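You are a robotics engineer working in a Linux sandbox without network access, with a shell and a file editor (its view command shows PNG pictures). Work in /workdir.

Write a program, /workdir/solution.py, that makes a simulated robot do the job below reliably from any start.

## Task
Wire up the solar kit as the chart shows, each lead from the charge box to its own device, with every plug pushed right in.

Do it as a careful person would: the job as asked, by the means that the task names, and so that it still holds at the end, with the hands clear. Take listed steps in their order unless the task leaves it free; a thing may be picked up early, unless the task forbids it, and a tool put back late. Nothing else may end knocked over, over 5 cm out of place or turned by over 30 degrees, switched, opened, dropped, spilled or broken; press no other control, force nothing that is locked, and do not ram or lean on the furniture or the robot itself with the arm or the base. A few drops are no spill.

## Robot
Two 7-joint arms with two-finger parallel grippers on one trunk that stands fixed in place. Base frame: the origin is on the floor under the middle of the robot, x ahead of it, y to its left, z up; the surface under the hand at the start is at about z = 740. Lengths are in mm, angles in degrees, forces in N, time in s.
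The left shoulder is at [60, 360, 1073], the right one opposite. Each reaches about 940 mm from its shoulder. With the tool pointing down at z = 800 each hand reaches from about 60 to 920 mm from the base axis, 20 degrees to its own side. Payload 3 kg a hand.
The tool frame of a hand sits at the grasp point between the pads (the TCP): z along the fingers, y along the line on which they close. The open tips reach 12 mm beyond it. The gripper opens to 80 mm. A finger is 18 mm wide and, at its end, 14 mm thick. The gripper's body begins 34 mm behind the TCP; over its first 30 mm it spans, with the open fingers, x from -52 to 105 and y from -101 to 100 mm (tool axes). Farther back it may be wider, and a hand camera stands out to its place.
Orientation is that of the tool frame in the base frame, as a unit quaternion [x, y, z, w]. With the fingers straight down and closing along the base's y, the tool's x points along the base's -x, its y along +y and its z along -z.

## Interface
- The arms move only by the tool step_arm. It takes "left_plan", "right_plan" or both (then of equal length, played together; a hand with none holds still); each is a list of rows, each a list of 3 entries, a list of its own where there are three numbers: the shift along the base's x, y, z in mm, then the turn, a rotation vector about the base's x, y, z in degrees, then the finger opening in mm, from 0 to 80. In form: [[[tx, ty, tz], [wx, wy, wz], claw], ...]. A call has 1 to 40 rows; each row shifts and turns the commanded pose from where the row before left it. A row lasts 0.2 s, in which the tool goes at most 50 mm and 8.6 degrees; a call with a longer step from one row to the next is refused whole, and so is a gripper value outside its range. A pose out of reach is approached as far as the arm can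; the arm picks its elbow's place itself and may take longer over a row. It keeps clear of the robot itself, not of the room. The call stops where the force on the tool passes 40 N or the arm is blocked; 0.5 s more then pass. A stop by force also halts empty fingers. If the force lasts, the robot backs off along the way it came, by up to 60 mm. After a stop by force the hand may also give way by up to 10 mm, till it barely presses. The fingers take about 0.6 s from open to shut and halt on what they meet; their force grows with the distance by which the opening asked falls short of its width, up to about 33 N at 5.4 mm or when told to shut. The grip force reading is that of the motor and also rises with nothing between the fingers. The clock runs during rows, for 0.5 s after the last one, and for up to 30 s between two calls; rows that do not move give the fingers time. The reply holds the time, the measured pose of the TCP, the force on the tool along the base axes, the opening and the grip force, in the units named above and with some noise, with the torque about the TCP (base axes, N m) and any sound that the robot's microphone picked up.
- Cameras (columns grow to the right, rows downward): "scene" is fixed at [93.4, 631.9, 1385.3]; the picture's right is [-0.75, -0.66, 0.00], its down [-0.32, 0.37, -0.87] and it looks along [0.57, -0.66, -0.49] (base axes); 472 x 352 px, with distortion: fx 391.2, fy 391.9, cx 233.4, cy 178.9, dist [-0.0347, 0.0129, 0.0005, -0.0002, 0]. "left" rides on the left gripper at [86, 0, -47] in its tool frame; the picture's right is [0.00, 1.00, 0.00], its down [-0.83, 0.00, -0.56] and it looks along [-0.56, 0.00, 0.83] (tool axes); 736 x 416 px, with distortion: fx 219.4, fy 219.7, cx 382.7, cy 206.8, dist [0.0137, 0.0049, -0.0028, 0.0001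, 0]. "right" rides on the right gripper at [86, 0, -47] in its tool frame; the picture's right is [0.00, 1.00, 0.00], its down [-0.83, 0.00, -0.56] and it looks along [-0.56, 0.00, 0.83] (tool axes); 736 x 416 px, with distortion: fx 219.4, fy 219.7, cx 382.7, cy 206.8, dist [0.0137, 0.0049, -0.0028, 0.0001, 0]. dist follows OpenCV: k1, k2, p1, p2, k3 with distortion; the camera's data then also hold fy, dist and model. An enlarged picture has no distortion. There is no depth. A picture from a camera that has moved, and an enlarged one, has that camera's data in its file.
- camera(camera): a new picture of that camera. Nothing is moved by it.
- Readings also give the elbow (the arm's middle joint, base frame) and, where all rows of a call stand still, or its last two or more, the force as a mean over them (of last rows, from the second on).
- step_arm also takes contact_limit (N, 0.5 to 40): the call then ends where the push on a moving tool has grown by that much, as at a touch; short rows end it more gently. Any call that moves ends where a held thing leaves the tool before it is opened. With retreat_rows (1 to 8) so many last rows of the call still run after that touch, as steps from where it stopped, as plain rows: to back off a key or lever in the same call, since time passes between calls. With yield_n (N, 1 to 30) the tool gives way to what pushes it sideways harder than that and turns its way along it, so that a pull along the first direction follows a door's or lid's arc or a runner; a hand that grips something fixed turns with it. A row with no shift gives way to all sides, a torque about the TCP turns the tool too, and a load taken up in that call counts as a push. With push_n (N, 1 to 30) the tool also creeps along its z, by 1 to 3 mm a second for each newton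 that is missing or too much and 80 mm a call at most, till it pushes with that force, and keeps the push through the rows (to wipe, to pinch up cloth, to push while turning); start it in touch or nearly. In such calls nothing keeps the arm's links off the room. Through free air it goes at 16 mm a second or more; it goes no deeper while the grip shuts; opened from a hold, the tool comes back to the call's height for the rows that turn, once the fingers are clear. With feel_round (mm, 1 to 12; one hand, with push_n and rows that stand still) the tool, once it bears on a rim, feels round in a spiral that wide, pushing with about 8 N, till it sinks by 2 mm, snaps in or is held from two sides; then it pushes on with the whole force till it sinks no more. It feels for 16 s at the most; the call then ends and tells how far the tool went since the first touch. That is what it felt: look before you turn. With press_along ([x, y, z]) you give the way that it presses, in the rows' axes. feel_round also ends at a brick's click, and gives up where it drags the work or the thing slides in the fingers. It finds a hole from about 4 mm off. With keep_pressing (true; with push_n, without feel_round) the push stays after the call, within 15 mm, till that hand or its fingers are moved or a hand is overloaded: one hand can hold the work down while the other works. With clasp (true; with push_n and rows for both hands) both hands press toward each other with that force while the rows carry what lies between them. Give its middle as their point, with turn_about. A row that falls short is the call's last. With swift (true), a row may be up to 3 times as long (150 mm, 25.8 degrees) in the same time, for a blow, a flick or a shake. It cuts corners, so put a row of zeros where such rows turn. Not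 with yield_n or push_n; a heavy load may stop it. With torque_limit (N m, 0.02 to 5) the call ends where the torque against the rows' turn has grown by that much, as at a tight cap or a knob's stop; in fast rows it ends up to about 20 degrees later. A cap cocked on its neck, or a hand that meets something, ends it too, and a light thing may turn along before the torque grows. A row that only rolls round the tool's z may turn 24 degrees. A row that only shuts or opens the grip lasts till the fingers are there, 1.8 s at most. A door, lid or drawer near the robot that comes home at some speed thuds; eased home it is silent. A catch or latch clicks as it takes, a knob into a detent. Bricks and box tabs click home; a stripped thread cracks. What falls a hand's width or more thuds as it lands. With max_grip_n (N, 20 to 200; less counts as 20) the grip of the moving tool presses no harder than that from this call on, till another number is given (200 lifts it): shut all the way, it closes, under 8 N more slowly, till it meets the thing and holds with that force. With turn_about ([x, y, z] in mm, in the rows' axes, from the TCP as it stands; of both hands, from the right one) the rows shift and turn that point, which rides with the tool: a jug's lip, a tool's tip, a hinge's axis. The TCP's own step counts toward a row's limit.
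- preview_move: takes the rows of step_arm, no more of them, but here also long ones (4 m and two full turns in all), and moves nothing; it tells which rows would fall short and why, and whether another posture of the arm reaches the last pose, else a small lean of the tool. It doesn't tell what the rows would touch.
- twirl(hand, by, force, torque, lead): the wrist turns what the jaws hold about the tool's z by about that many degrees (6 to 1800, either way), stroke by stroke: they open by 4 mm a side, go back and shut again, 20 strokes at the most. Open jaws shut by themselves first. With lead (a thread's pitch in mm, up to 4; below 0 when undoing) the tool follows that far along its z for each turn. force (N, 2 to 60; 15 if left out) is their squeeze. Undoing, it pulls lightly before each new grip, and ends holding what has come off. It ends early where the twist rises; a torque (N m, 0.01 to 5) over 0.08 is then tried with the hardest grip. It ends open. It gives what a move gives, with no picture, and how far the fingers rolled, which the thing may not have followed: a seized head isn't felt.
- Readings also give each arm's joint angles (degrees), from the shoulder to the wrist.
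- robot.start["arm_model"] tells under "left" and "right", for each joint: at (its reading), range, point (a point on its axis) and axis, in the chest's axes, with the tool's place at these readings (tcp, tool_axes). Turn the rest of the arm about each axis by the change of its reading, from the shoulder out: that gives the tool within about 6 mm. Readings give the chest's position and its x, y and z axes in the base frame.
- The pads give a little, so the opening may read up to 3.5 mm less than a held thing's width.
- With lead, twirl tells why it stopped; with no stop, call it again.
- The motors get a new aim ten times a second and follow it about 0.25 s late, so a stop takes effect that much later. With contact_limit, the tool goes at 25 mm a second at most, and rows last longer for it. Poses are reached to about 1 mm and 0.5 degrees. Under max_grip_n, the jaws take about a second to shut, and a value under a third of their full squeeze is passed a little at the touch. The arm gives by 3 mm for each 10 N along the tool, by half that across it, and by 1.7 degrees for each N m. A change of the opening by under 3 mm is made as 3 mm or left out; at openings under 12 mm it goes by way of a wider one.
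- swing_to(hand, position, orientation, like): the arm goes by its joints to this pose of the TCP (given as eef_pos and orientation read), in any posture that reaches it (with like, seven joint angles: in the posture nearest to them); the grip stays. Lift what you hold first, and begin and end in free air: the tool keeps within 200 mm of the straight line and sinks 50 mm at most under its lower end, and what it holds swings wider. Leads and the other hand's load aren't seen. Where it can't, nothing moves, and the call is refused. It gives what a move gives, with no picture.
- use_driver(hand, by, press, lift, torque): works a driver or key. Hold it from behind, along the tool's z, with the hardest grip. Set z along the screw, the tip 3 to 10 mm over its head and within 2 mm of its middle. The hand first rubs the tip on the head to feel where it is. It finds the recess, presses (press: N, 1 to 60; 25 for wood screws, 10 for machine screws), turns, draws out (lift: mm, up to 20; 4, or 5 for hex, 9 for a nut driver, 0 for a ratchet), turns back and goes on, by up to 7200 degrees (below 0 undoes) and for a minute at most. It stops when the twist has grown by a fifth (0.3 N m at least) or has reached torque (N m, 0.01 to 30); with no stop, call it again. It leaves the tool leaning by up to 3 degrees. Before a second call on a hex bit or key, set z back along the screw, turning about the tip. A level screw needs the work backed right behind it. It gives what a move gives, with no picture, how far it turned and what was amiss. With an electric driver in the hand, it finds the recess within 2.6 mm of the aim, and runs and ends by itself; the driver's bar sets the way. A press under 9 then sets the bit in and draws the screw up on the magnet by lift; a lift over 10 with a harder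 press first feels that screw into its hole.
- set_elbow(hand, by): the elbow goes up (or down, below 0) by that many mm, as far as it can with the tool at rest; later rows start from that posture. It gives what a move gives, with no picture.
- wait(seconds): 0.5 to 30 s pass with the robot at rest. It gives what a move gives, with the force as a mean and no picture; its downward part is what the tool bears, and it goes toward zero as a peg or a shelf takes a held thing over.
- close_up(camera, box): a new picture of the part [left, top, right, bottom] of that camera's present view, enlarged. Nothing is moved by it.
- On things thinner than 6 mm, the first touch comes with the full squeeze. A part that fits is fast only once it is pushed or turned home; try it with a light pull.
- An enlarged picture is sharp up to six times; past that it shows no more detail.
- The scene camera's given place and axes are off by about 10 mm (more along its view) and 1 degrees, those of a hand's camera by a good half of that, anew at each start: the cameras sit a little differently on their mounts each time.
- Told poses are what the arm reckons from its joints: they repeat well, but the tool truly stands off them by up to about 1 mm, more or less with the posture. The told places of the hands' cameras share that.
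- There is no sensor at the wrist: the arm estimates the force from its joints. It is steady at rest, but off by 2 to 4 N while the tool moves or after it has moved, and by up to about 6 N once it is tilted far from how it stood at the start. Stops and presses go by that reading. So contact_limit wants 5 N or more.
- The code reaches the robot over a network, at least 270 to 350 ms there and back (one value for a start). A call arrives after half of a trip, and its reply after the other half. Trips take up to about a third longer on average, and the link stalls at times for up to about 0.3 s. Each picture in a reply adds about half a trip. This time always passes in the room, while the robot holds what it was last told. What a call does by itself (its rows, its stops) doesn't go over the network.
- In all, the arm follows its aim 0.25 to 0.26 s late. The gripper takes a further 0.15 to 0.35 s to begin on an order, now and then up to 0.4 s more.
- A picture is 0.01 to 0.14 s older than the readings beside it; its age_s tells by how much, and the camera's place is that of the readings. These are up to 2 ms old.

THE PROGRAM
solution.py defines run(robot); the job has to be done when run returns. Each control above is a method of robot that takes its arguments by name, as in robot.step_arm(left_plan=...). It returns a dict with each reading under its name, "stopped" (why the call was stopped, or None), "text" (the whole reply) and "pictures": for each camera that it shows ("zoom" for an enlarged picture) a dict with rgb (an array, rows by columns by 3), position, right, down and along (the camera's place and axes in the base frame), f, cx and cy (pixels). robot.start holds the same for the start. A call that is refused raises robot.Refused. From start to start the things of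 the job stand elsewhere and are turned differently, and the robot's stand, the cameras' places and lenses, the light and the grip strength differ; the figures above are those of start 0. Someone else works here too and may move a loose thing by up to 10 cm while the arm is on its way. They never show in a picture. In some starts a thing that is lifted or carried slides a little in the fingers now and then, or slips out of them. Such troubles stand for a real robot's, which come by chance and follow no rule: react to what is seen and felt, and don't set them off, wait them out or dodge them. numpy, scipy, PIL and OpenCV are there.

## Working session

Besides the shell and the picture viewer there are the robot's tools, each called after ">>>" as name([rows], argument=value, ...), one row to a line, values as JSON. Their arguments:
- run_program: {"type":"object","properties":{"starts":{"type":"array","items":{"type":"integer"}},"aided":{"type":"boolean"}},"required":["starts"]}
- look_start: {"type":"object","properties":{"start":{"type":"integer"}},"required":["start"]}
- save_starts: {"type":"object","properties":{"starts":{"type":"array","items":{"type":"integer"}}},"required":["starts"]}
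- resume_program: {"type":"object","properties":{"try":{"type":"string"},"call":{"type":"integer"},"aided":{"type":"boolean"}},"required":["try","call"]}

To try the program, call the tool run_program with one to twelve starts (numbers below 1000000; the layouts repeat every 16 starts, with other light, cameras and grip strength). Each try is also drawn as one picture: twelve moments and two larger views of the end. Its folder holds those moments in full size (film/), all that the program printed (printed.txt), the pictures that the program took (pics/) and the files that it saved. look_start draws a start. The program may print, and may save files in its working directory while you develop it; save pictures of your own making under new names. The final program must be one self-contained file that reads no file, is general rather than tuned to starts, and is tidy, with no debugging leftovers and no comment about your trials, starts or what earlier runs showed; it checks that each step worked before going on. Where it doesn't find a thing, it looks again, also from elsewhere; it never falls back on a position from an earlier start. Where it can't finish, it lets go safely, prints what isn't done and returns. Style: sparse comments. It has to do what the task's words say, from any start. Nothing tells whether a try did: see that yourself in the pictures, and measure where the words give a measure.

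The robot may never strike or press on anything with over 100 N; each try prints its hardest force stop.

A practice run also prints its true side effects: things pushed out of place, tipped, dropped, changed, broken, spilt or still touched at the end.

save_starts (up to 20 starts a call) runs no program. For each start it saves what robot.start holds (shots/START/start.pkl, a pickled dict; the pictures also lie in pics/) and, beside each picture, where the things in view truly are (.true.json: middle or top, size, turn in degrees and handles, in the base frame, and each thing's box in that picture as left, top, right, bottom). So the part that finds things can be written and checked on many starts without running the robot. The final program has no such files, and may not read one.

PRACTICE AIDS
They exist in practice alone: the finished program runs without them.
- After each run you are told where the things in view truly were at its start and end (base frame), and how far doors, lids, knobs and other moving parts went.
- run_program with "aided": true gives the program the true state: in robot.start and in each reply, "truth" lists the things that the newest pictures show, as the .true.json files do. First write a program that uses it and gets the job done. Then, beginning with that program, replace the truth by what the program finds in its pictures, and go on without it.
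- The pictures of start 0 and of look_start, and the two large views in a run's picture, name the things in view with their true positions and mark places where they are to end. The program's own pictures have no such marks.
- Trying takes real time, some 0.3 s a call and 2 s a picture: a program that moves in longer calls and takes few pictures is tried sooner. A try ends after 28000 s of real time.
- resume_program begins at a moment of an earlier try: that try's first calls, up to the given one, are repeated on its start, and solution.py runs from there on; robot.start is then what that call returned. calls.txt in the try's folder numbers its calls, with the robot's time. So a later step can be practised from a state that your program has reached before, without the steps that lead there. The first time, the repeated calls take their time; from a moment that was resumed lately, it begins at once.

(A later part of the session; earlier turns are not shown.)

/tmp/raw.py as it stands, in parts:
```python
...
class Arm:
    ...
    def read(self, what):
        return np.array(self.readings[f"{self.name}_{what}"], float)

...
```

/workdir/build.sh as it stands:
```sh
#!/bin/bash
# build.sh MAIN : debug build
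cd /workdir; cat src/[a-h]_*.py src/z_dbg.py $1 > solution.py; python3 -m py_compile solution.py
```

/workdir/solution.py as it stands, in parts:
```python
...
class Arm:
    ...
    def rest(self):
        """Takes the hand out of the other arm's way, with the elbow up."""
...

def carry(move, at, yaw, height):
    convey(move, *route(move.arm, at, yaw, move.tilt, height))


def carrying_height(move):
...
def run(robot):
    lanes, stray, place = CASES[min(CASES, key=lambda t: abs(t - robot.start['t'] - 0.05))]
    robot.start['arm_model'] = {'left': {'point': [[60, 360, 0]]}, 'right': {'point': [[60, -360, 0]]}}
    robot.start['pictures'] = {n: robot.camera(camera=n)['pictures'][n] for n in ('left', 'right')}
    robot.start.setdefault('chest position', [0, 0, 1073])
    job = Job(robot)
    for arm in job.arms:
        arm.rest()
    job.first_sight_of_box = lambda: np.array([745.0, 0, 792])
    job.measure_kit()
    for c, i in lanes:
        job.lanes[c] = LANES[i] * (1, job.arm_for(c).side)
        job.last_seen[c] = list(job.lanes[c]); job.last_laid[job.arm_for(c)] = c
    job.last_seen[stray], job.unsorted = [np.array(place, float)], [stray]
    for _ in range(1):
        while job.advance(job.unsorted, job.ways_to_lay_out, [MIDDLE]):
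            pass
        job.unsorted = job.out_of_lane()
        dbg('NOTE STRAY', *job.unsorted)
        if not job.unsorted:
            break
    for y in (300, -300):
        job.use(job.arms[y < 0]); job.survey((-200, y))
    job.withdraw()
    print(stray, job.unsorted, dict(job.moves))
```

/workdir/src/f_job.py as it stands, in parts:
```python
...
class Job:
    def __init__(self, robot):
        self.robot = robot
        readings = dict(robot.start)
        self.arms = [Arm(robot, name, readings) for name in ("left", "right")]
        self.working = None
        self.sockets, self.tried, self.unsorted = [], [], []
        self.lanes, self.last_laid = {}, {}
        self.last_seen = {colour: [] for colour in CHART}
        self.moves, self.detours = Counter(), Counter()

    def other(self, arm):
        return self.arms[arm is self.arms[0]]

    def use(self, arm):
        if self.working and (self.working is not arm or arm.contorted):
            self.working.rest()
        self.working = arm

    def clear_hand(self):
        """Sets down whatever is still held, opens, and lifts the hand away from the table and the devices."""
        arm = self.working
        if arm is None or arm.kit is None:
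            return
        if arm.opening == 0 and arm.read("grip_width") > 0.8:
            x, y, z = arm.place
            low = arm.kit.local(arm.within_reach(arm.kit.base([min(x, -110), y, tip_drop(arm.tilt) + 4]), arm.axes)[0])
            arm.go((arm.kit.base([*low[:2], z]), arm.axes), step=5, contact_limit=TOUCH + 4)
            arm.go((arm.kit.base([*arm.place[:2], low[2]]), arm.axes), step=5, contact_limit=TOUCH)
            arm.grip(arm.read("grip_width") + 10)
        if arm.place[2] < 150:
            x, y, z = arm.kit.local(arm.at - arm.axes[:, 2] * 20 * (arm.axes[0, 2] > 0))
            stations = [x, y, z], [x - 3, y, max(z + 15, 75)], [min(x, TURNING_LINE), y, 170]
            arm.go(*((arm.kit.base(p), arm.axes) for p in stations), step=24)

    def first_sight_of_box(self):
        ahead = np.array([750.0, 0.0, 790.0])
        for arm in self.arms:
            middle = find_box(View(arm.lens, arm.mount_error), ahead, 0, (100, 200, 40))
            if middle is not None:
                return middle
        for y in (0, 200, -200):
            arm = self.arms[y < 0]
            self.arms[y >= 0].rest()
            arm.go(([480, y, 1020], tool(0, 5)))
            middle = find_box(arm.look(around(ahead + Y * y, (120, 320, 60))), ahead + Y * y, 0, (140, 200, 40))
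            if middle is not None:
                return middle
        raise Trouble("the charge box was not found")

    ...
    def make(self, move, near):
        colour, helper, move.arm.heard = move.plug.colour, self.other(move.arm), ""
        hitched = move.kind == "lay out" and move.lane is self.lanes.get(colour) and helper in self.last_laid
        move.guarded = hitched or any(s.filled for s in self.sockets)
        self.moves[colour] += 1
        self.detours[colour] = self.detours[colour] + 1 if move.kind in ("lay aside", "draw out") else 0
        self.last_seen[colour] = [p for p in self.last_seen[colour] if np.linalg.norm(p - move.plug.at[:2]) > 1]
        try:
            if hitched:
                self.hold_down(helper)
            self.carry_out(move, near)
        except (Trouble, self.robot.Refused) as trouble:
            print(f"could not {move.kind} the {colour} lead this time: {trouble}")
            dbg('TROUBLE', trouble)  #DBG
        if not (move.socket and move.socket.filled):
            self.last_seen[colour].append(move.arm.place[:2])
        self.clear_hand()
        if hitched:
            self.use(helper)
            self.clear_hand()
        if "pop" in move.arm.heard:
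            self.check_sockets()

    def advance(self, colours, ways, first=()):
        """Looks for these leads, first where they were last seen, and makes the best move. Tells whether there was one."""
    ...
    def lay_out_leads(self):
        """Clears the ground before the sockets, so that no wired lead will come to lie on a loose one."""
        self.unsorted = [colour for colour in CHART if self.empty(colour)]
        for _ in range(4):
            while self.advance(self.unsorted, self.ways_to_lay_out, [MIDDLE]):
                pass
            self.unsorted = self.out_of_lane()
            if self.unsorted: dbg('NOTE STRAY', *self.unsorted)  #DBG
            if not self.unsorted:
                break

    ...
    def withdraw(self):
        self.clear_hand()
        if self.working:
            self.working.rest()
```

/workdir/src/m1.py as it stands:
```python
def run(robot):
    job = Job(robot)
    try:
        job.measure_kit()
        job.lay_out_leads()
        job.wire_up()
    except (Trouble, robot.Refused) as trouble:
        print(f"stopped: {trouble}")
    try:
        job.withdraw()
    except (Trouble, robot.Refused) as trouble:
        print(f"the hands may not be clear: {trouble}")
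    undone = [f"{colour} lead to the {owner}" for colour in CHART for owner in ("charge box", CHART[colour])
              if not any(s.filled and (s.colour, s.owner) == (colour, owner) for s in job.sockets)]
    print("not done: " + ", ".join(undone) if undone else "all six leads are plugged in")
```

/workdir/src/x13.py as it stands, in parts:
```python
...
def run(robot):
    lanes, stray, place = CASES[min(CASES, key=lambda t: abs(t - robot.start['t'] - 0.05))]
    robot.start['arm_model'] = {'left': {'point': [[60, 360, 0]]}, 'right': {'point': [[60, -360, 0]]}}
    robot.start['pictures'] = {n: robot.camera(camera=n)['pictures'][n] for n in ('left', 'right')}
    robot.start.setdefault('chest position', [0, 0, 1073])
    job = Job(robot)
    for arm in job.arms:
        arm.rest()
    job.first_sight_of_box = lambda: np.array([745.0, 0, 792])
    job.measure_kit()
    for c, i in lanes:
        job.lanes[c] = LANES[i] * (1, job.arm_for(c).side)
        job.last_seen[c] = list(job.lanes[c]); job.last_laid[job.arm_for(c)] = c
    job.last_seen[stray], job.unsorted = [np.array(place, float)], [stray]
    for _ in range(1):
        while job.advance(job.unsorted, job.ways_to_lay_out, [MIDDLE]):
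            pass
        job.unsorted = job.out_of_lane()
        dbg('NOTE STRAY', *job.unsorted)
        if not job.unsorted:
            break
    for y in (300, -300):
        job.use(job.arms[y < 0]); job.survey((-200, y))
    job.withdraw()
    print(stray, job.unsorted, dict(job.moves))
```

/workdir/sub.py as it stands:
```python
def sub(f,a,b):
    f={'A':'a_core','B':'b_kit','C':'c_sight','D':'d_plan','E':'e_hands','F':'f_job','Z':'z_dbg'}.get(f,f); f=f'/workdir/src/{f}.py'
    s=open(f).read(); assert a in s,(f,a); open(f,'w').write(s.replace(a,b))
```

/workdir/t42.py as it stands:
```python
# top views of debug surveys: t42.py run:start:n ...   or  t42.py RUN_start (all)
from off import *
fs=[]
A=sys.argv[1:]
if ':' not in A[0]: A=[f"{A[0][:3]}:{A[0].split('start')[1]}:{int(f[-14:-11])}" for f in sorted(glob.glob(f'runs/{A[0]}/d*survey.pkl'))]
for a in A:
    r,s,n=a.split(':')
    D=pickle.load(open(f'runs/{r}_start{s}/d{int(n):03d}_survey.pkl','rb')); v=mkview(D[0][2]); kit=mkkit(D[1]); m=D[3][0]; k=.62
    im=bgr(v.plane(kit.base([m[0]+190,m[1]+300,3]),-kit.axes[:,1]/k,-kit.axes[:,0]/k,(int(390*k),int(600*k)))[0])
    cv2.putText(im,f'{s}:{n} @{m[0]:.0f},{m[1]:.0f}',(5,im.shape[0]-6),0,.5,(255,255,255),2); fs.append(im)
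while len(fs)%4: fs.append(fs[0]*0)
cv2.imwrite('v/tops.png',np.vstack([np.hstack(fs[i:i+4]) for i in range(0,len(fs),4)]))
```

View /workdir/v/tops.png

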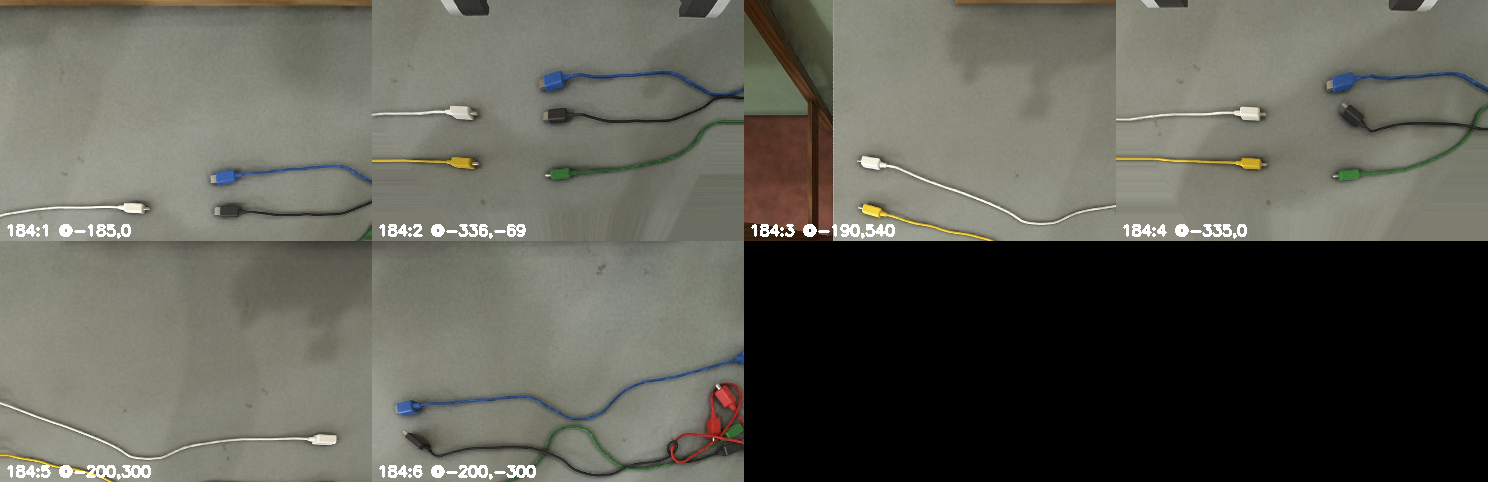

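```bash
cd /workdir && python3 - <<'EOF'
s=open('src/x13.py').read()
s=s.replace('range(1)','range(5)')
open('src/x13.py','w').write(s)
EOF
./build.sh src/x13.py
```

```text
(no output)
```

>>> resume_program(try="034_start184", call=175)

```text
start 184: the program ran to its end; ended at 1330 s after 300 calls; force stops 0; side effects: none; picture: runs/039_start184/film.png
truly, at the start (base frame, mm): yellow lead middle [571.0, -316.0, 743.0]; yellow plug middle [495.0, -180.0, 747.0], turned 23.0 degrees; yellow plug middle [526.0, -167.0, 747.0], turned 23.0 degrees; red lead middle [623.0, 208.0, 744.0]; red plug middle [640.0, 52.0, 748.0], turned -171.0 degrees; red plug middle [669.0, 61.0, 747.0], turned -168.0 degrees; white lead middle [673.0, -329.0, 743.0]; white plug middle [630.0, -182.0, 747.0], turned 14.0 degrees; white plug middle [663.0, -174.0, 747.0], turned 14.0 degrees; green lead middle [542.0, 68.0, 744.0]; green plug middle [435.0, -46.0, 747.0], turned 143.0 degrees; green plug middle [463.0, -66.0, 747.0], turned 143.0 degrees; black lead middle [640.0, 135.0, 743.0]; black plug middle [625.0, -20.0, 746.0], turned -180.0 degrees; black plug middle [659.0, -19.0, 746.0], turned -179.0 degrees; blue lead middle [638.0, -240.0, 742.0]
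truly, at the end (base frame, mm): yellow lead middle [325.0, 330.0, 743.0]; yellow plug middle [380.0, 603.0, 749.0], turned -16.0 degrees; yellow plug middle [310.0, 51.0, 747.0], turned 176.0 degrees; red lead middle [468.0, 359.0, 750.0]; red plug middle [531.0, 602.0, 751.0], turned 88.0 degrees; red plug middle [444.0, 106.0, 747.0], turned -29.0 degrees; white lead middle [394.0, 334.0, 743.0]; white plug middle [456.0, 604.0, 749.0], turned -11.0 degrees; white plug middle [390.0, 54.0, 747.0], turned 177.0 degrees; green lead middle [338.0, -372.0, 743.0]; green plug middle [293.0, -103.0, 747.0], turned 6.0 degrees; green plug middle [410.0, -620.0, 749.0], turned -137.0 degrees; black lead middle [429.0, -366.0, 748.0]; black plug middle [437.0, -641.0, 746.0], turned -28.0 degrees; black plug middle [384.0, -88.0, 750.0], turned 178.0 degrees; blue lead middle [460.0, -374.0, 743.0]
red [] {'red': 4, 'black': 3}
```

```bash
cd /workdir; python3 brief.py '039*'; python3 t42.py 039_start184; grep -A12 "NOTE HELD" runs/039_start184/dbg.txt | sed 's/ q \[[^]]*\]*//' | cut -c1-170 | head -60
```

```text
039_start184 @-300,-540 #2 O red r(-292,-535|-56)b-8 c3 #3 O red l(-163,-68|263)b0 c3 STRAY black red #5 O red l(-255,166|-138)b0 c2 #6 L blu r(-196,-604|-74)b0 c0 HELD @-191,302 #8 O bla l(-247,427|72)b8 c5 THUD@832 #9 O bla r(-167,76|81)b0 c3 @-335,0 STRAY red #12 O red l(-282,182|290)b0 c1 #13 L bla r(-272,-585|-115)b0 c0 HELD THUD@1068 STRAY black #15 O bla r(-231,-99|14)b0 c2 #16 L red l(-190,631|87)b0 c0 HELD STRAY @-200,-300  

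671 NOTE HELD
677   mv l [-255.9  165.1  115.8] y-138 t0.1 w 23.8 F [-1  2  1] 
679   mv l [-254.9  165.8   41.5] y-138 t-0.0 w 23.8 F [1 1 0] 
681   mv l [-255.2  166.4   17.4] y-138 t-0.0 w 23.8 F [1 3 1] 
683   mv l [-255.2  166.4   17.3] y-138 t-0.0 w 13.3 F [1 3 1] 
686   mv l [-255.1  165.9   62.2] y-138 t-0.0 w 13.3 F [-1  3 -2] 
687   mv l [-255.1  166.    62.2] y-138 t-0.0 w 13.3 F [-1  3 -1] 
710   mv l [-255.6  165.8  614.2] y-138 t0.1 w 13.3 F [ 0  3 -2] 
730   mv l [-190.   635.2  615.4] y-84 t-0.0 w 13.3 F [-1  0 -1] 
762   mv l [-257.   125.1   62.4] y-83 t-0.2 w 13.3 F [0 2 1] 
766   mv l [-250.6   59.2   20.7] y-83 t-0.2 w 13.3 F [-1  1  1] stopped in row 4 (left hand): TOUCH
768   mv l [-250.6   59.2   20.7] y-84 t-0.2 w 22.1 F [0 1 0] 
770   mv l [-250.6   59.4  170.7] y-84 t-0.1 w 22.1 F [ 0  1 -1] 
--
1030 NOTE HELD
1035   mv l [-282.2  183.   116. ] y-70 t0.3 w 23.8 F [ 0  0 -2] 
1037   mv l [-282.3  182.2   40.6] y-70 t-0.2 w 23.8 F [1 2 0] 
1040   mv l [-282.5  182.2   18.4] y-70 t-0.2 w 23.8 F [1 1 2] 
1042   mv l [-282.4  182.2   18.6] y-70 t-0.2 w 13.3 F [0 2 2] 
1044   mv l [-282.8  181.9   62.3] y-70 t0.1 w 13.3 F [ 0  1 -2] 
1045   mv l [-282.7  181.9   62.2] y-70 t0.1 w 13.3 F [ 0  1 -2] 
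1068   mv l [-281.4  182.8  614.9] y-70 t-0.3 w 13.3 F [-1  1 -1] heard: thud
1076   mv l [-250.3   59.2  614.7] y-107 t0.3 w 13.3 F [0 1 0] 
1107   mv l [-209.1  572.7   62.4] y-107 t0.0 w 13.3 F [-2 -1  0] 
1111   mv l [-189.8  634.7   19.1] y-107 t0.0 w 13.3 F [-1  2  0] 
1113   mv l [-190.   634.6   18.9] y-107 t0.0 w 22.4 F [0 3 1] 
1115   mv l [-190.3  634.7  170. ] y-107 t0.0 w 22.4 F [-1  2 -2] 
--
1176 NOTE HELD
1180   mv r [-231.4  -99.7  116.2] y14 t-0.1 w 27.5 F [ 1 -2 -2] 
1182   mv r [-231.3  -99.6   39.7] y14 t-0.1 w 27.5 F [ 0 -1 -2] 
1185   mv r [-231.   -98.9   16. ] y14 t-0.1 w 27.5 F [ 0 -2  0] 
1186   mv r [-231.1  -98.9   16. ] y14 t0.4 w 17.3 F [ 0  0 -2] 
1189   mv r [-231.   -99.2   61.8] y14 t-0.1 w 17.3 F [ 1 -1 -3] 
1190   mv r [-230.9  -99.1   61.9] y14 t-0.1 w 17.3 F [ 0 -1 -3] 
1213   mv r [-231.7  -98.7  615. ] y14 t0.1 w 17.3 F [ 0 -2 -2] 
1236   mv r [-264.6 -635.2  615.6] y84 t-0.1 w 17.3 F [ 1 -1 -2] 
1267   mv r [-341.1 -124.9   62.2] y84 t0.2 w 17.3 F [ 2 -4 -2] 
1272   mv r [-335.9  -59.8   17.4] y84 t0.2 w 17.3 F [ 0 -2 -1] 
1273   mv r [-335.9  -59.7   17.5] y84 t-0.3 w 26.2 F [ 0 -3 -2] 
1275   mv r [-335.6  -59.7  170.6] y84 t-0.2 w 26.2 F [ 0 -1 -2] 
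```

View /workdir/v/tops.png

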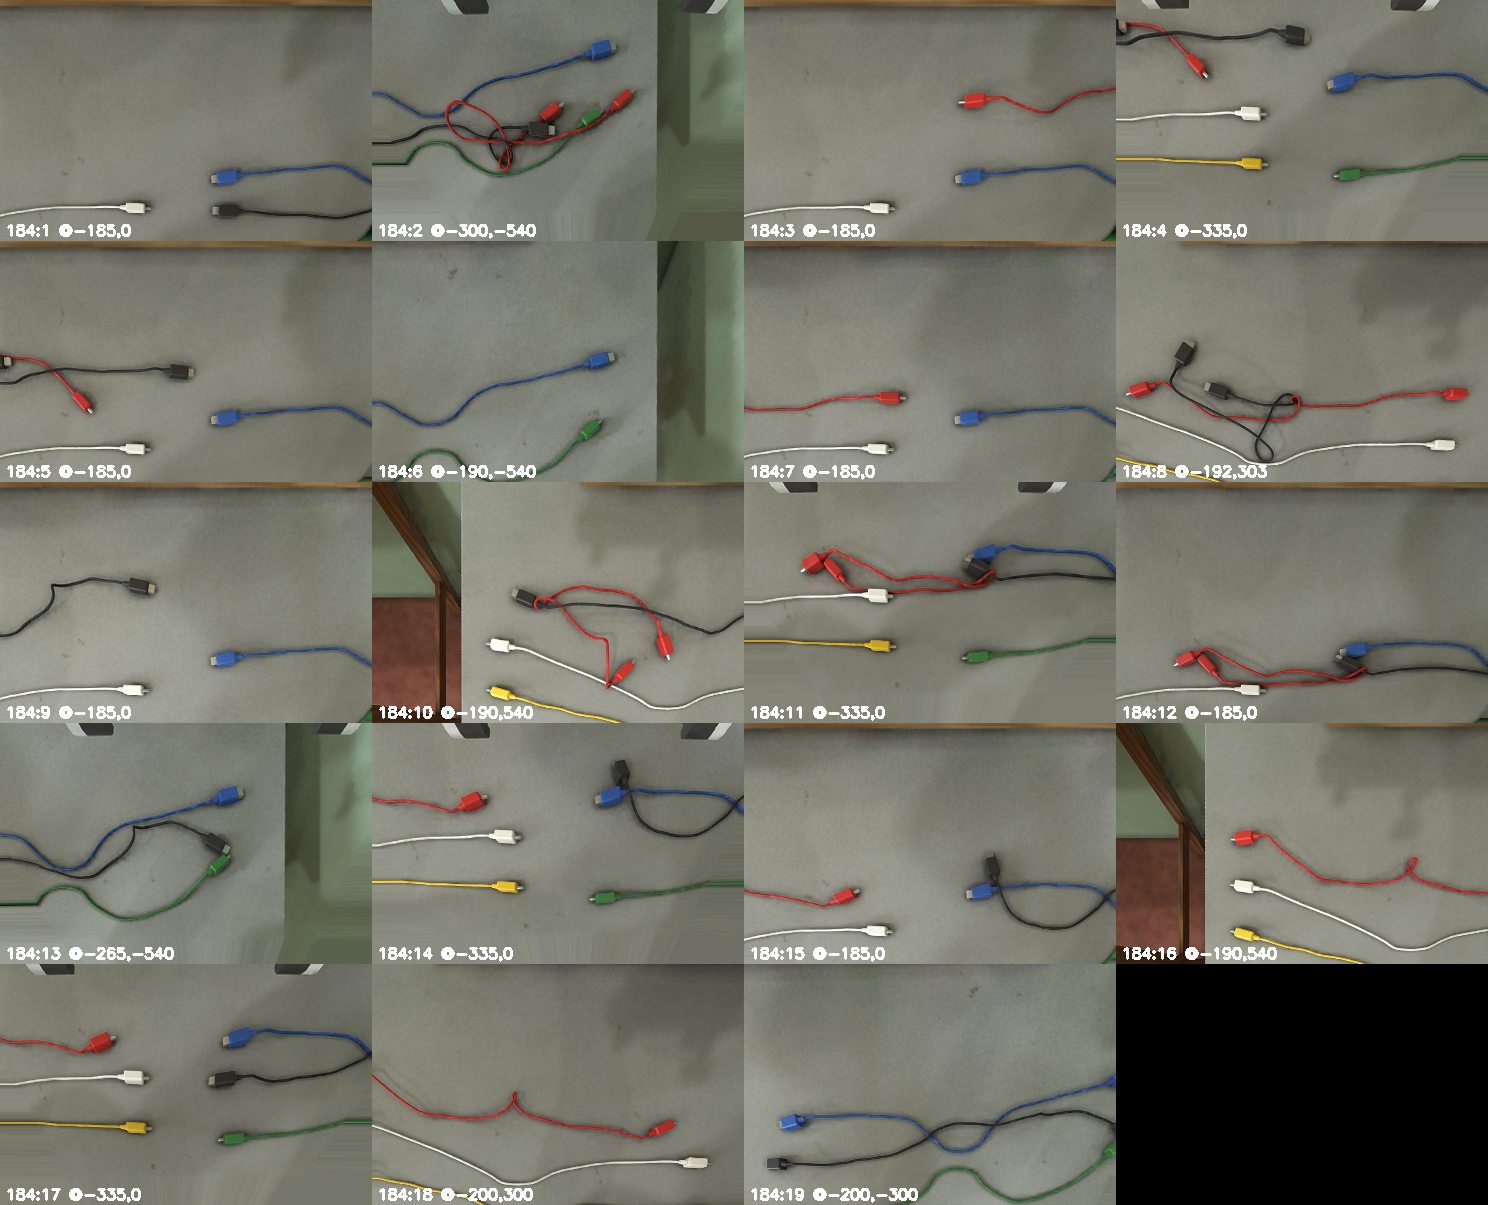

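```bash
cd /workdir && python3 - <<'EOF'
from sub import sub
import re
s=open('src/f_job.py').read()
i,j=s.index('    def clear_hand(self):'),s.index('    def first_sight_of_box')
body=s[i:j]; open('src/f_job.py','w').write(s[:i]+s[j:])
body=''.join(l[4:] if l.startswith('    ') else l for l in body.splitlines(True))
body=body.replace('def clear_hand(self):','def clear_hand(arm):').replace('''    arm = self.working
    if arm is None or arm.kit is None:''','''    if arm.kit is None:''')
sub('E','def carry(move, at, yaw, height):',body.rstrip()+'\n\n\ndef carry(move, at, yaw, height):')
sub('F','''            self.working = None
        self.use(self.other(arm))
''','''        else:
            arm.rest()
        self.working = self.other(arm)
''')
sub('F','''        self.clear_hand()
        if hitched:
            self.use(helper)
            self.clear_hand()
''','''        clear_hand(move.arm)
        if strayed:
            clear_hand(helper)
            helper.rest()
''')
sub('F','''        self.clear_hand()
        if self.working:
''','''        if self.working:
            clear_hand(self.working)
''')
sub('F','''        hitched = move.kind''','''        strayed = move.kind''')
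sub('F','''move.guarded = hitched or''','''move.guarded = strayed or''')
sub('F','''            if hitched:''','''            if strayed:''')
sub('F','''        for _ in range(4):
            while self.advance(self.unsorted''','''        for _ in range(6):
            while self.advance(self.unsorted''')
EOF
grep -n "clear_hand\|hitched\|strayed" src/[a-h]_*.py src/m1.py; ./build.sh src/m1.py; python3 -m pyflakes solution.py 2>&1 | head; diff <(cat old/src_034/[a-h]_*.py) <(cat src/[a-h]_*.py) | grep -c .; rm -rf old/src_040; cp -r src old/src_040; df -h /workdir | tail -1
```

```text
src/e_hands.py:72:def clear_hand(arm):
src/f_job.py:206:        """Holds the lead that this arm laid last by its outer plug, so that one hitched to it can be drawn off."""
src/f_job.py:223:        strayed = move.kind == "lay out" and move.lane is self.lanes.get(colour) and helper in self.last_laid
src/f_job.py:224:        move.guarded = strayed or any(s.filled for s in self.sockets)
src/f_job.py:229:            if strayed:
src/f_job.py:237:        clear_hand(move.arm)
src/f_job.py:238:        if strayed:
src/f_job.py:239:            clear_hand(helper)
src/f_job.py:296:            clear_hand(self.working)
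python3.13: No module named pyflakes
151
/dev/vda        252G  8.2G   73G  11% /
```

>>> run_program(starts=[193,195,204,207,200,216,232,248,264,280,296,312])

```text
start 193: the program ran to its end; ended at 1276 s after 509 calls; force stops 0; side effects: none; picture: runs/040_start193/film.png
truly, at the start (base frame, mm): yellow lead middle [589.0, -284.0, 743.0]; yellow plug middle [531.0, -139.0, 747.0], turned 16.0 degrees; yellow plug middle [564.0, -130.0, 747.0], turned 16.0 degrees; red lead middle [705.0, 302.0, 743.0]; red plug middle [705.0, 146.0, 747.0], turned -174.0 degrees; red plug middle [739.0, 150.0, 747.0], turned -173.0 degrees; white lead middle [687.0, -254.0, 744.0]; white plug middle [702.0, -99.0, 747.0], turned -12.0 degrees; white plug middle [736.0, -106.0, 747.0], turned -8.0 degrees; green lead middle [608.0, 166.0, 743.0]; green plug middle [501.0, 51.0, 747.0], turned 146.0 degrees; green plug middle [529.0, 32.0, 747.0], turned 144.0 degrees; black lead middle [572.0, 186.0, 744.0]; black plug middle [634.0, 43.0, 746.0], turned -151.0 degrees; black plug middle [665.0, 63.0, 746.0], turned -158.0 degrees; blue lead middle [714.0, -174.0, 742.0]
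truly, at the end (base frame, mm): yellow lead middle [636.0, 258.0, 760.0]; yellow plug middle [755.0, 430.0, 792.0], turned -90.0 degrees; yellow plug middle [755.0, 80.0, 792.0], turned -90.0 degrees; red lead middle [613.0, 225.0, 758.0]; red plug middle [755.0, 120.0, 792.0], turned -90.0 degrees; red plug middle [755.0, 325.0, 792.0], turned -90.0 degrees; white lead middle [612.0, 138.0, 757.0]; white plug middle [755.0, 220.0, 792.0], turned -90.0 degrees; white plug middle [755.0, 40.0, 792.0], turned -90.0 degrees; green lead middle [661.0, -52.0, 769.0]; green plug middle [755.0, -175.0, 792.0], turned 46.0 degrees; green plug middle [755.0, 0.0, 792.0], turned -121.0 degrees; black lead middle [613.0, -184.0, 756.0]; black plug middle [754.0, -285.0, 791.0], turned -91.0 degrees; black plug middle [754.0, -80.0, 792.0], turned -90.0 degrees; blue lead middle [644.0, -221.0, 756.0]
all six leads are plugged in

start 195: the program ran to its end; ended at 1244 s after 485 calls; force stops 0; side effects: none; picture: runs/040_start195/film.png
truly, at the start (base frame, mm): yellow lead middle [385.0, -255.0, 743.0]; yellow plug middle [447.0, -112.0, 747.0], turned -30.0 degrees; yellow plug middle [476.0, -129.0, 747.0], turned -30.0 degrees; red lead middle [653.0, 233.0, 742.0]; red plug middle [649.0, 82.0, 747.0], turned 173.0 degrees; red plug middle [682.0, 78.0, 747.0], turned 173.0 degrees; white lead middle [681.0, -181.0, 742.0]; white plug middle [648.0, -33.0, 747.0], turned 13.0 degrees; white plug middle [681.0, -25.0, 747.0], turned 13.0 degrees; green lead middle [505.0, 109.0, 743.0]; green plug middle [465.0, -42.0, 747.0], turned 172.0 degrees; green plug middle [499.0, -47.0, 747.0], turned 172.0 degrees; black lead middle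 [573.0, 270.0, 742.0]; black plug middle [541.0, 117.0, 746.0], turned 175.0 degrees; black plug middle [575.0, 114.0, 746.0], turned 175.0 degrees; blue lead middle [616.0, -279.0, 742.0]
truly, at the end (base frame, mm): yellow lead middle [586.0, 208.0, 760.0]; yellow plug middle [705.0, 380.0, 792.0], turned -90.0 degrees; yellow plug middle [705.0, 30.0, 792.0], turned -90.0 degrees; red lead middle [564.0, 165.0, 758.0]; red plug middle [705.0, 70.0, 792.0], turned -90.0 degrees; red plug middle [705.0, 275.0, 792.0], turned -90.0 degrees; white lead middle [563.0, 99.0, 757.0]; white plug middle [704.0, 170.0, 791.0], turned -90.0 degrees; white plug middle [705.0, -10.0, 792.0], turned -90.0 degrees; green lead middle [560.0, -150.0, 759.0]; green plug middle [705.0, -225.0, 792.0], turned -90.0 degrees; green plug middle [705.0, -50.0, 792.0], turned -90.0 degrees; black lead middle [564.0, -241.0, 755.0]; black plug middle [704.0, -335.0, 792.0], turned -90.0 degrees; black plug middle [704.0, -130.0, 791.0], turned -90.0 degrees; blue lead middle [588.0, -272.0, 761.0]
all six leads are plugged in

start 204: the program ran to its end; ended at 1444 s after 538 calls; force stops 0; side effects: none; picture: runs/040_start204/film.png
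truly, at the start (base frame, mm): yellow lead middle [590.0, -316.0, 745.0]; yellow plug middle [496.0, -193.0, 747.0], turned 24.0 degrees; yellow plug middle [526.0, -174.0, 747.0], turned 32.0 degrees; red lead middle [699.0, 203.0, 742.0]; red plug middle [679.0, 53.0, 747.0], turned 167.0 degrees; red plug middle [713.0, 45.0, 747.0], turned 167.0 degrees; white lead middle [653.0, -300.0, 743.0]; white plug middle [694.0, -150.0, 747.0], turned -22.0 degrees; white plug middle [726.0, -162.0, 747.0], turned -22.0 degrees; green lead middle [509.0, 69.0, 743.0]; green plug middle [506.0, -87.0, 747.0], turned -175.0 degrees; green plug middle [540.0, -84.0, 747.0], turned -175.0 degrees; black lead middle [635.0, 130.0, 742.0]; black plug middle [644.0, -19.0, 746.0], turned 176.0 degrees; black plug middle [678.0, -21.0, 746.0], turned 176.0 degrees; blue lead middle [541.0, -238.0, 742.0]
truly, at the end (base frame, mm): yellow lead middle [636.0, 148.0, 761.0]; yellow plug middle [755.0, 330.0, 792.0], turned -90.0 degrees; yellow plug middle [755.0, -20.0, 792.0], turned -90.0 degrees; red lead middle [616.0, 110.0, 757.0]; red plug middle [755.0, 20.0, 792.0], turned -90.0 degrees; red plug middle [755.0, 225.0, 792.0], turned -90.0 degrees; white lead middle [625.0, 3.0, 766.0]; white plug middle [755.0, -60.0, 792.0], turned -120.0 degrees; white plug middle [755.0, 120.0, 792.0], turned -90.0 degrees; green lead middle [612.0, -204.0, 759.0]; green plug middle [755.0, -275.0, 792.0], turned -90.0 degrees; green plug middle [755.0, -100.0, 792.0], turned -90.0 degrees; black lead middle [616.0, -305.0, 756.0]; black plug middle [754.0, -385.0, 792.0], turned -91.0 degrees; black plug middle [754.0, -180.0, 791.0], turned -90.0 degrees; blue lead middle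 [653.0, -322.0, 757.0]
all six leads are plugged in

start 207: the program ran to its end; ended at 1431 s after 550 calls; force stops 0; side effects: none; picture: runs/040_start207/film.png
truly, at the start (base frame, mm): yellow lead middle [600.0, -296.0, 743.0]; yellow plug middle [505.0, -173.0, 747.0], turned 31.0 degrees; yellow plug middle [534.0, -155.0, 747.0], turned 31.0 degrees; red lead middle [705.0, 229.0, 743.0]; red plug middle [704.0, 74.0, 747.0], turned -174.0 degrees; red plug middle [737.0, 77.0, 747.0], turned -174.0 degrees; white lead middle [698.0, -199.0, 742.0]; white plug middle [673.0, -49.0, 747.0], turned 1.0 degrees; white plug middle [707.0, -49.0, 747.0], turned 1.0 degrees; green lead middle [514.0, 208.0, 743.0]; green plug middle [545.0, 56.0, 747.0], turned -162.0 degrees; green plug middle [577.0, 66.0, 747.0], turned -162.0 degrees; black lead middle [652.0, 4.0, 745.0]; black plug middle [682.0, -120.0, 746.0], turned 158.0 degrees; black plug middle [713.0, -133.0, 746.0], turned 158.0 degrees; blue lead middle [507.0, -184.0, 744.0]
truly, at the end (base frame, mm): yellow lead middle [635.0, 155.0, 762.0]; yellow plug middle [754.0, 330.0, 793.0], turned -90.0 degrees; yellow plug middle [755.0, -20.0, 792.0], turned -90.0 degrees; red lead middle [613.0, 124.0, 757.0]; red plug middle [755.0, 20.0, 792.0], turned -90.0 degrees; red plug middle [755.0, 225.0, 792.0], turned -90.0 degrees; white lead middle [697.0, 31.0, 758.0]; white plug middle [754.0, -61.0, 792.0], turned -89.0 degrees; white plug middle [755.0, 120.0, 792.0], turned -90.0 degrees; green lead middle [610.0, -198.0, 758.0]; green plug middle [755.0, -275.0, 792.0], turned -90.0 degrees; green plug middle [755.0, -100.0, 792.0], turned -90.0 degrees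; black lead middle [654.0, -333.0, 759.0]; black plug middle [754.0, -385.0, 791.0], turned -90.0 degrees; black plug middle [754.0, -180.0, 791.0], turned -90.0 degrees; blue lead middle [637.0, -324.0, 761.0]
could not lay aside the black lead this time: the fingers did not get the black plug as they should
all six leads are plugged in

start 200: the program ran to its end; ended at 1255 s after 479 calls; force stops 0; side effects: none; picture: runs/040_start200/film.png
truly, at the start (base frame, mm): yellow lead middle [571.0, -316.0, 743.0]; yellow plug middle [495.0, -180.0, 747.0], turned 23.0 degrees; yellow plug middle [526.0, -167.0, 747.0], turned 23.0 degrees; red lead middle [623.0, 208.0, 744.0]; red plug middle [640.0, 52.0, 748.0], turned -171.0 degrees; red plug middle [669.0, 61.0, 747.0], turned -168.0 degrees; white lead middle [673.0, -329.0, 743.0]; white plug middle [630.0, -182.0, 747.0], turned 14.0 degrees; white plug middle [663.0, -174.0, 747.0], turned 14.0 degrees; green lead middle [542.0, 68.0, 744.0]; green plug middle [435.0, -46.0, 747.0], turned 143.0 degrees; green plug middle [463.0, -66.0, 747.0], turned 143.0 degrees; black lead middle [640.0, 135.0, 743.0]; black plug middle [625.0, -20.0, 746.0], turned -180.0 degrees; black plug middle [659.0, -19.0, 746.0], turned -179.0 degrees; blue lead middle [638.0, -240.0, 742.0]
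truly, at the end (base frame, mm): yellow lead middle [585.0, 219.0, 763.0]; yellow plug middle [705.0, 380.0, 792.0], turned -90.0 degrees; yellow plug middle [705.0, 30.0, 792.0], turned -90.0 degrees; red lead middle [579.0, 197.0, 762.0]; red plug middle [705.0, 275.0, 792.0], turned -90.0 degrees; red plug middle [705.0, 70.0, 792.0], turned -90.0 degrees; white lead middle [563.0, 96.0, 757.0]; white plug middle [705.0, 170.0, 792.0], turned -90.0 degrees; white plug middle [705.0, -10.0, 792.0], turned -90.0 degrees; green lead middle [579.0, -167.0, 759.0]; green plug middle [705.0, -50.0, 792.0], turned -90.0 degrees; green plug middle [705.0, -225.0, 792.0], turned -90.0 degrees; black lead middle [589.0, -258.0, 758.0]; black plug middle [704.0, -336.0, 791.0], turned 91.0 degrees; black plug middle [704.0, -130.0, 792.0], turned 90.0 degrees; blue lead middle [589.0, -274.0, 763.0]
all six leads are plugged in

start 216: the program ran to its end; ended at 1365 s after 518 calls; force stops 0; side effects: none; picture: runs/040_start216/film.png
truly, at the start (base frame, mm): yellow lead middle [571.0, -316.0, 743.0]; yellow plug middle [495.0, -180.0, 747.0], turned 23.0 degrees; yellow plug middle [526.0, -167.0, 747.0], turned 23.0 degrees; red lead middle [623.0, 208.0, 744.0]; red plug middle [640.0, 52.0, 748.0], turned -171.0 degrees; red plug middle [669.0, 61.0, 747.0], turned -168.0 degrees; white lead middle [673.0, -329.0, 743.0]; white plug middle [630.0, -182.0, 747.0], turned 14.0 degrees; white plug middle [663.0, -174.0, 747.0], turned 14.0 degrees; green lead middle [542.0, 68.0, 744.0]; green plug middle [435.0, -46.0, 747.0], turned 143.0 degrees; green plug middle [463.0, -66.0, 747.0], turned 143.0 degrees; black lead middle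 [640.0, 135.0, 743.0]; black plug middle [625.0, -20.0, 746.0], turned -180.0 degrees; black plug middle [659.0, -19.0, 746.0], turned -179.0 degrees; blue lead middle [638.0, -240.0, 742.0]
truly, at the end (base frame, mm): yellow lead middle [586.0, 207.0, 762.0]; yellow plug middle [704.0, 380.0, 791.0], turned -90.0 degrees; yellow plug middle [705.0, 30.0, 792.0], turned -90.0 degrees; red lead middle [572.0, 144.0, 759.0]; red plug middle [705.0, 70.0, 792.0], turned 77.0 degrees; red plug middle [705.0, 275.0, 792.0], turned 84.0 degrees; white lead middle [580.0, 130.0, 757.0]; white plug middle [705.0, 170.0, 792.0], turned -90.0 degrees; white plug middle [705.0, -10.0, 792.0], turned -91.0 degrees; green lead middle [570.0, -172.0, 773.0]; green plug middle [705.0, -50.0, 792.0], turned -91.0 degrees; green plug middle [705.0, -225.0, 792.0], turned -90.0 degrees; black lead middle [564.0, -238.0, 756.0]; black plug middle [704.0, -130.0, 791.0], turned 90.0 degrees; black plug middle [704.0, -336.0, 792.0], turned 91.0 degrees; blue lead middle [588.0, -271.0, 763.0]
all six leads are plugged in

start 232: the program ran to its end; ended at 1748 s after 626 calls; force stops 0; side effects: none; picture: runs/040_start232/film.png
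truly, at the start (base frame, mm): yellow lead middle [571.0, -316.0, 743.0]; yellow plug middle [495.0, -180.0, 747.0], turned 23.0 degrees; yellow plug middle [526.0, -167.0, 747.0], turned 23.0 degrees; red lead middle [623.0, 208.0, 744.0]; red plug middle [640.0, 52.0, 748.0], turned -171.0 degrees; red plug middle [669.0, 61.0, 747.0], turned -168.0 degrees; white lead middle [673.0, -329.0, 743.0]; white plug middle [630.0, -182.0, 747.0], turned 14.0 degrees; white plug middle [663.0, -174.0, 747.0], turned 14.0 degrees; green lead middle [542.0, 68.0, 744.0]; green plug middle [435.0, -46.0, 747.0], turned 143.0 degrees; green plug middle [463.0, -66.0, 747.0], turned 143.0 degrees; black lead middle [640.0, 135.0, 743.0]; black plug middle [625.0, -20.0, 746.0], turned -180.0 degrees; black plug middle [659.0, -19.0, 746.0], turned -179.0 degrees; blue lead middle [638.0, -240.0, 742.0]
truly, at the end (base frame, mm): yellow lead middle [586.0, 207.0, 760.0]; yellow plug middle [705.0, 380.0, 792.0], turned -90.0 degrees; yellow plug middle [705.0, 30.0, 791.0], turned -90.0 degrees; red lead middle [619.0, 190.0, 770.0]; red plug middle [705.0, 70.0, 792.0], turned 30.0 degrees; red plug middle [705.0, 275.0, 792.0], turned 92.0 degrees; white lead middle [562.0, 94.0, 759.0]; white plug middle [705.0, 170.0, 792.0], turned 42.0 degrees; white plug middle [704.0, -11.0, 792.0], turned -89.0 degrees; green lead middle [577.0, -164.0, 760.0]; green plug middle [705.0, -50.0, 792.0], turned -90.0 degrees; green plug middle [705.0, -225.0, 792.0], turned -90.0 degrees; black lead middle [566.0, -237.0, 756.0]; black plug middle [704.0, -130.0, 791.0], turned 91.0 degrees; black plug middle [704.0, -336.0, 792.0], turned 92.0 degrees; blue lead middle [588.0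, -271.0, 762.0]
all six leads are plugged in

start 248: the program ran to its end; ended at 1569 s after 632 calls; force stops 1, the hardest at 42 N; side effects: none; picture: runs/040_start248/film.png
truly, at the start (base frame, mm): yellow lead middle [571.0, -315.0, 743.0]; yellow plug middle [495.0, -180.0, 747.0], turned 23.0 degrees; yellow plug middle [526.0, -166.0, 747.0], turned 23.0 degrees; red lead middle [623.0, 208.0, 744.0]; red plug middle [640.0, 52.0, 748.0], turned -171.0 degrees; red plug middle [668.0, 61.0, 747.0], turned -168.0 degrees; white lead middle [673.0, -329.0, 743.0]; white plug middle [630.0, -182.0, 747.0], turned 14.0 degrees; white plug middle [663.0, -173.0, 747.0], turned 14.0 degrees; green lead middle [542.0, 68.0, 744.0]; green plug middle [435.0, -46.0, 747.0], turned 143.0 degrees; green plug middle [463.0, -66.0, 747.0], turned 143.0 degrees; black lead middle [640.0, 135.0, 743.0]; black plug middle [625.0, -20.0, 746.0], turned -180.0 degrees; black plug middle [659.0, -19.0, 746.0], turned -179.0 degrees; blue lead middle [638.0, -240.0, 742.0]
truly, at the end (base frame, mm): yellow lead middle [586.0, 208.0, 760.0]; yellow plug middle [705.0, 380.0, 792.0], turned -90.0 degrees; yellow plug middle [705.0, 30.0, 792.0], turned -90.0 degrees; red lead middle [563.0, 177.0, 758.0]; red plug middle [705.0, 70.0, 792.0], turned -90.0 degrees; red plug middle [705.0, 275.0, 792.0], turned -90.0 degrees; white lead middle [562.0, 97.0, 758.0]; white plug middle [705.0, 170.0, 792.0], turned -90.0 degrees; white plug middle [705.0, -10.0, 792.0], turned -90.0 degrees; green lead middle [565.0, -165.0, 760.0]; green plug middle [705.0, -225.0, 792.0], turned -90.0 degrees; green plug middle [705.0, -50.0, 792.0],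 turned -90.0 degrees; black lead middle [564.0, -209.0, 766.0]; black plug middle [704.0, -130.0, 792.0], turned 90.0 degrees; black plug middle [704.0, -335.0, 792.0], turned 90.0 degrees; blue lead middle [590.0, -273.0, 759.0]
all six leads are plugged in

start 264: the program ran to its end; ended at 1457 s after 570 calls; force stops 0; side effects: none; picture: runs/040_start264/film.png
truly, at the start (base frame, mm): yellow lead middle [571.0, -316.0, 743.0]; yellow plug middle [495.0, -180.0, 747.0], turned 23.0 degrees; yellow plug middle [526.0, -167.0, 747.0], turned 23.0 degrees; red lead middle [623.0, 208.0, 744.0]; red plug middle [640.0, 52.0, 748.0], turned -171.0 degrees; red plug middle [669.0, 61.0, 747.0], turned -168.0 degrees; white lead middle [673.0, -329.0, 743.0]; white plug middle [630.0, -182.0, 747.0], turned 14.0 degrees; white plug middle [663.0, -174.0, 747.0], turned 14.0 degrees; green lead middle [542.0, 68.0, 744.0]; green plug middle [435.0, -46.0, 747.0], turned 143.0 degrees; green plug middle [463.0, -66.0, 747.0], turned 143.0 degrees; black lead middle [640.0, 135.0, 743.0]; black plug middle [625.0, -20.0, 746.0], turned -180.0 degrees; black plug middle [659.0, -19.0, 746.0], turned -179.0 degrees; blue lead middle [638.0, -240.0, 742.0]
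truly, at the end (base frame, mm): yellow lead middle [584.0, 209.0, 762.0]; yellow plug middle [705.0, 380.0, 792.0], turned -90.0 degrees; yellow plug middle [705.0, 30.0, 792.0], turned -90.0 degrees; red lead middle [580.0, 193.0, 758.0]; red plug middle [705.0, 275.0, 792.0], turned -90.0 degrees; red plug middle [705.0, 70.0, 792.0], turned -90.0 degrees; white lead middle [562.0, 95.0, 758.0]; white plug middle [705.0, 170.0, 792.0], turned -90.0 degrees; white plug middle [705.0, -10.0, 792.0], turned -90.0 degrees; green lead middle [561.0, -149.0, 759.0]; green plug middle [705.0, -225.0, 792.0], turned -90.0 degrees; green plug middle [705.0, -50.0, 792.0], turned -90.0 degrees; black lead middle [560.0, -232.0, 765.0]; black plug middle [704.0, -130.0, 792.0], turned 90.0 degrees; black plug middle [704.0, -335.0, 792.0], turned 90.0 degrees; blue lead middle [590.0, -272.0, 759.0]
could not plug in the black lead this time: the right hand was held up on its way
all six leads are plugged in

start 280: the program ran to its end; ended at 1698 s after 622 calls; force stops 0; side effects: none; picture: runs/040_start280/film.png
truly, at the start (base frame, mm): yellow lead middle [571.0, -316.0, 743.0]; yellow plug middle [495.0, -180.0, 747.0], turned 23.0 degrees; yellow plug middle [526.0, -167.0, 747.0], turned 23.0 degrees; red lead middle [623.0, 208.0, 744.0]; red plug middle [640.0, 52.0, 748.0], turned -171.0 degrees; red plug middle [669.0, 61.0, 747.0], turned -168.0 degrees; white lead middle [673.0, -329.0, 743.0]; white plug middle [630.0, -182.0, 747.0], turned 14.0 degrees; white plug middle [663.0, -174.0, 747.0], turned 14.0 degrees; green lead middle [542.0, 68.0, 744.0]; green plug middle [435.0, -46.0, 747.0], turned 143.0 degrees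; green plug middle [463.0, -66.0, 747.0], turned 143.0 degrees; black lead middle [640.0, 135.0, 743.0]; black plug middle [625.0, -20.0, 746.0], turned -180.0 degrees; black plug middle [659.0, -19.0, 746.0], turned -179.0 degrees; blue lead middle [638.0, -240.0, 742.0]
truly, at the end (base frame, mm): yellow lead middle [584.0, 205.0, 764.0]; yellow plug middle [704.0, 380.0, 792.0], turned -90.0 degrees; yellow plug middle [705.0, 30.0, 792.0], turned -90.0 degrees; red lead middle [568.0, 195.0, 762.0]; red plug middle [705.0, 275.0, 792.0], turned 171.0 degrees; red plug middle [705.0, 70.0, 792.0], turned -142.0 degrees; white lead middle [564.0, 94.0, 757.0]; white plug middle [705.0, 170.0, 792.0], turned -90.0 degrees; white plug middle [705.0, -10.0, 792.0], turned -90.0 degrees; green lead middle [560.0, -150.0, 759.0]; green plug middle [704.0, -225.0, 792.0], turned -90.0 degrees; green plug middle [705.0, -50.0, 792.0], turned -91.0 degrees; black lead middle [565.0, -239.0, 755.0]; black plug middle [704.0, -336.0, 792.0], turned -89.0 degrees; black plug middle [704.0, -130.0, 792.0], turned -90.0 degrees; blue lead middle [588.0, -272.0, 762.0]
all six leads are plugged in

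start 296: the program ran to its end; ended at 1433 s after 545 calls; force stops 1, the hardest at 40 N; side effects: none; picture: runs/040_start296/film.png
truly, at the start (base frame, mm): yellow lead middle [571.0, -316.0, 743.0]; yellow plug middle [495.0, -180.0, 747.0], turned 23.0 degrees; yellow plug middle [526.0, -167.0, 747.0], turned 23.0 degrees; red lead middle [623.0, 208.0, 744.0]; red plug middle [640.0, 52.0, 748.0], turned -171.0 degrees; red plug middle [669.0, 61.0, 747.0], turned -168.0 degrees; white lead middle [673.0, -329.0, 743.0]; white plug middle [630.0, -182.0, 747.0], turned 14.0 degrees; white plug middle [663.0, -174.0, 747.0], turned 14.0 degrees; green lead middle [542.0, 68.0, 744.0]; green plug middle [435.0, -46.0, 747.0], turned 143.0 degrees; green plug middle [463.0, -66.0, 747.0], turned 143.0 degrees; black lead middle [640.0, 135.0, 743.0]; black plug middle [625.0, -20.0, 746.0], turned -180.0 degrees; black plug middle [659.0, -19.0, 746.0], turned -179.0 degrees; blue lead middle [638.0, -240.0, 742.0]
truly, at the end (base frame, mm): yellow lead middle [586.0, 208.0, 760.0]; yellow plug middle [705.0, 380.0, 792.0], turned -90.0 degrees; yellow plug middle [705.0, 30.0, 792.0], turned -90.0 degrees; red lead middle [564.0, 178.0, 758.0]; red plug middle [705.0, 70.0, 792.0], turned -90.0 degrees; red plug middle [705.0, 275.0, 792.0], turned -90.0 degrees; white lead middle [562.0, 96.0, 757.0]; white plug middle [705.0, 170.0, 792.0], turned -90.0 degrees; white plug middle [705.0, -10.0, 792.0], turned -90.0 degrees; green lead middle [561.0, -151.0, 759.0]; green plug middle [704.0, -225.0, 792.0], turned -90.0 degrees; green plug middle [705.0, -50.0, 792.0], turned -90.0 degrees; black lead middle [560.0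, -234.0, 766.0]; black plug middle [704.0, -130.0, 792.0], turned 90.0 degrees; black plug middle [704.0, -335.0, 792.0], turned 90.0 degrees; blue lead middle [590.0, -273.0, 759.0]
all six leads are plugged in

start 312: the program ran to its end; ended at 1641 s after 588 calls; force stops 0; side effects: none; picture: runs/040_start312/film.png
truly, at the start (base frame, mm): yellow lead middle [571.0, -315.0, 743.0]; yellow plug middle [495.0, -180.0, 747.0], turned 23.0 degrees; yellow plug middle [526.0, -166.0, 747.0], turned 23.0 degrees; red lead middle [623.0, 208.0, 744.0]; red plug middle [640.0, 52.0, 748.0], turned -171.0 degrees; red plug middle [668.0, 61.0, 747.0], turned -168.0 degrees; white lead middle [673.0, -329.0, 743.0]; white plug middle [630.0, -182.0, 747.0], turned 14.0 degrees; white plug middle [663.0, -173.0, 747.0], turned 14.0 degrees; green lead middle [542.0, 68.0, 744.0]; green plug middle [435.0, -46.0, 747.0], turned 143.0 degrees; green plug middle [463.0, -66.0, 747.0], turned 143.0 degrees; black lead middle [640.0, 135.0, 743.0]; black plug middle [625.0, -20.0, 746.0], turned -180.0 degrees; black plug middle [659.0, -19.0, 746.0], turned -179.0 degrees; blue lead middle [638.0, -240.0, 742.0]
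truly, at the end (base frame, mm): yellow lead middle [586.0, 208.0, 759.0]; yellow plug middle [705.0, 380.0, 792.0], turned -90.0 degrees; yellow plug middle [705.0, 30.0, 792.0], turned -90.0 degrees; red lead middle [575.0, 183.0, 762.0]; red plug middle [705.0, 70.0, 792.0], turned 90.0 degrees; red plug middle [705.0, 275.0, 792.0], turned 90.0 degrees; white lead middle [566.0, 59.0, 757.0]; white plug middle [705.0, 170.0, 792.0], turned -125.0 degrees; white plug middle [705.0, -10.0, 792.0], turned -90.0 degrees; green lead middle [578.0, -155.0, 759.0]; green plug middle [705.0, -50.0, 792.0], turned -90.0 degrees; green plug middle [705.0, -225.0, 792.0], turned -90.0 degrees; black lead middle [594.0, -257.0, 759.0]; black plug middle [704.0, -335.0, 792.0], turned 91.0 degrees; black plug middle [704.0, -130.0, 791.0], turned 89.0 degrees; blue lead middle [589.0, -283.0, 761.0]
all six leads are plugged in
```

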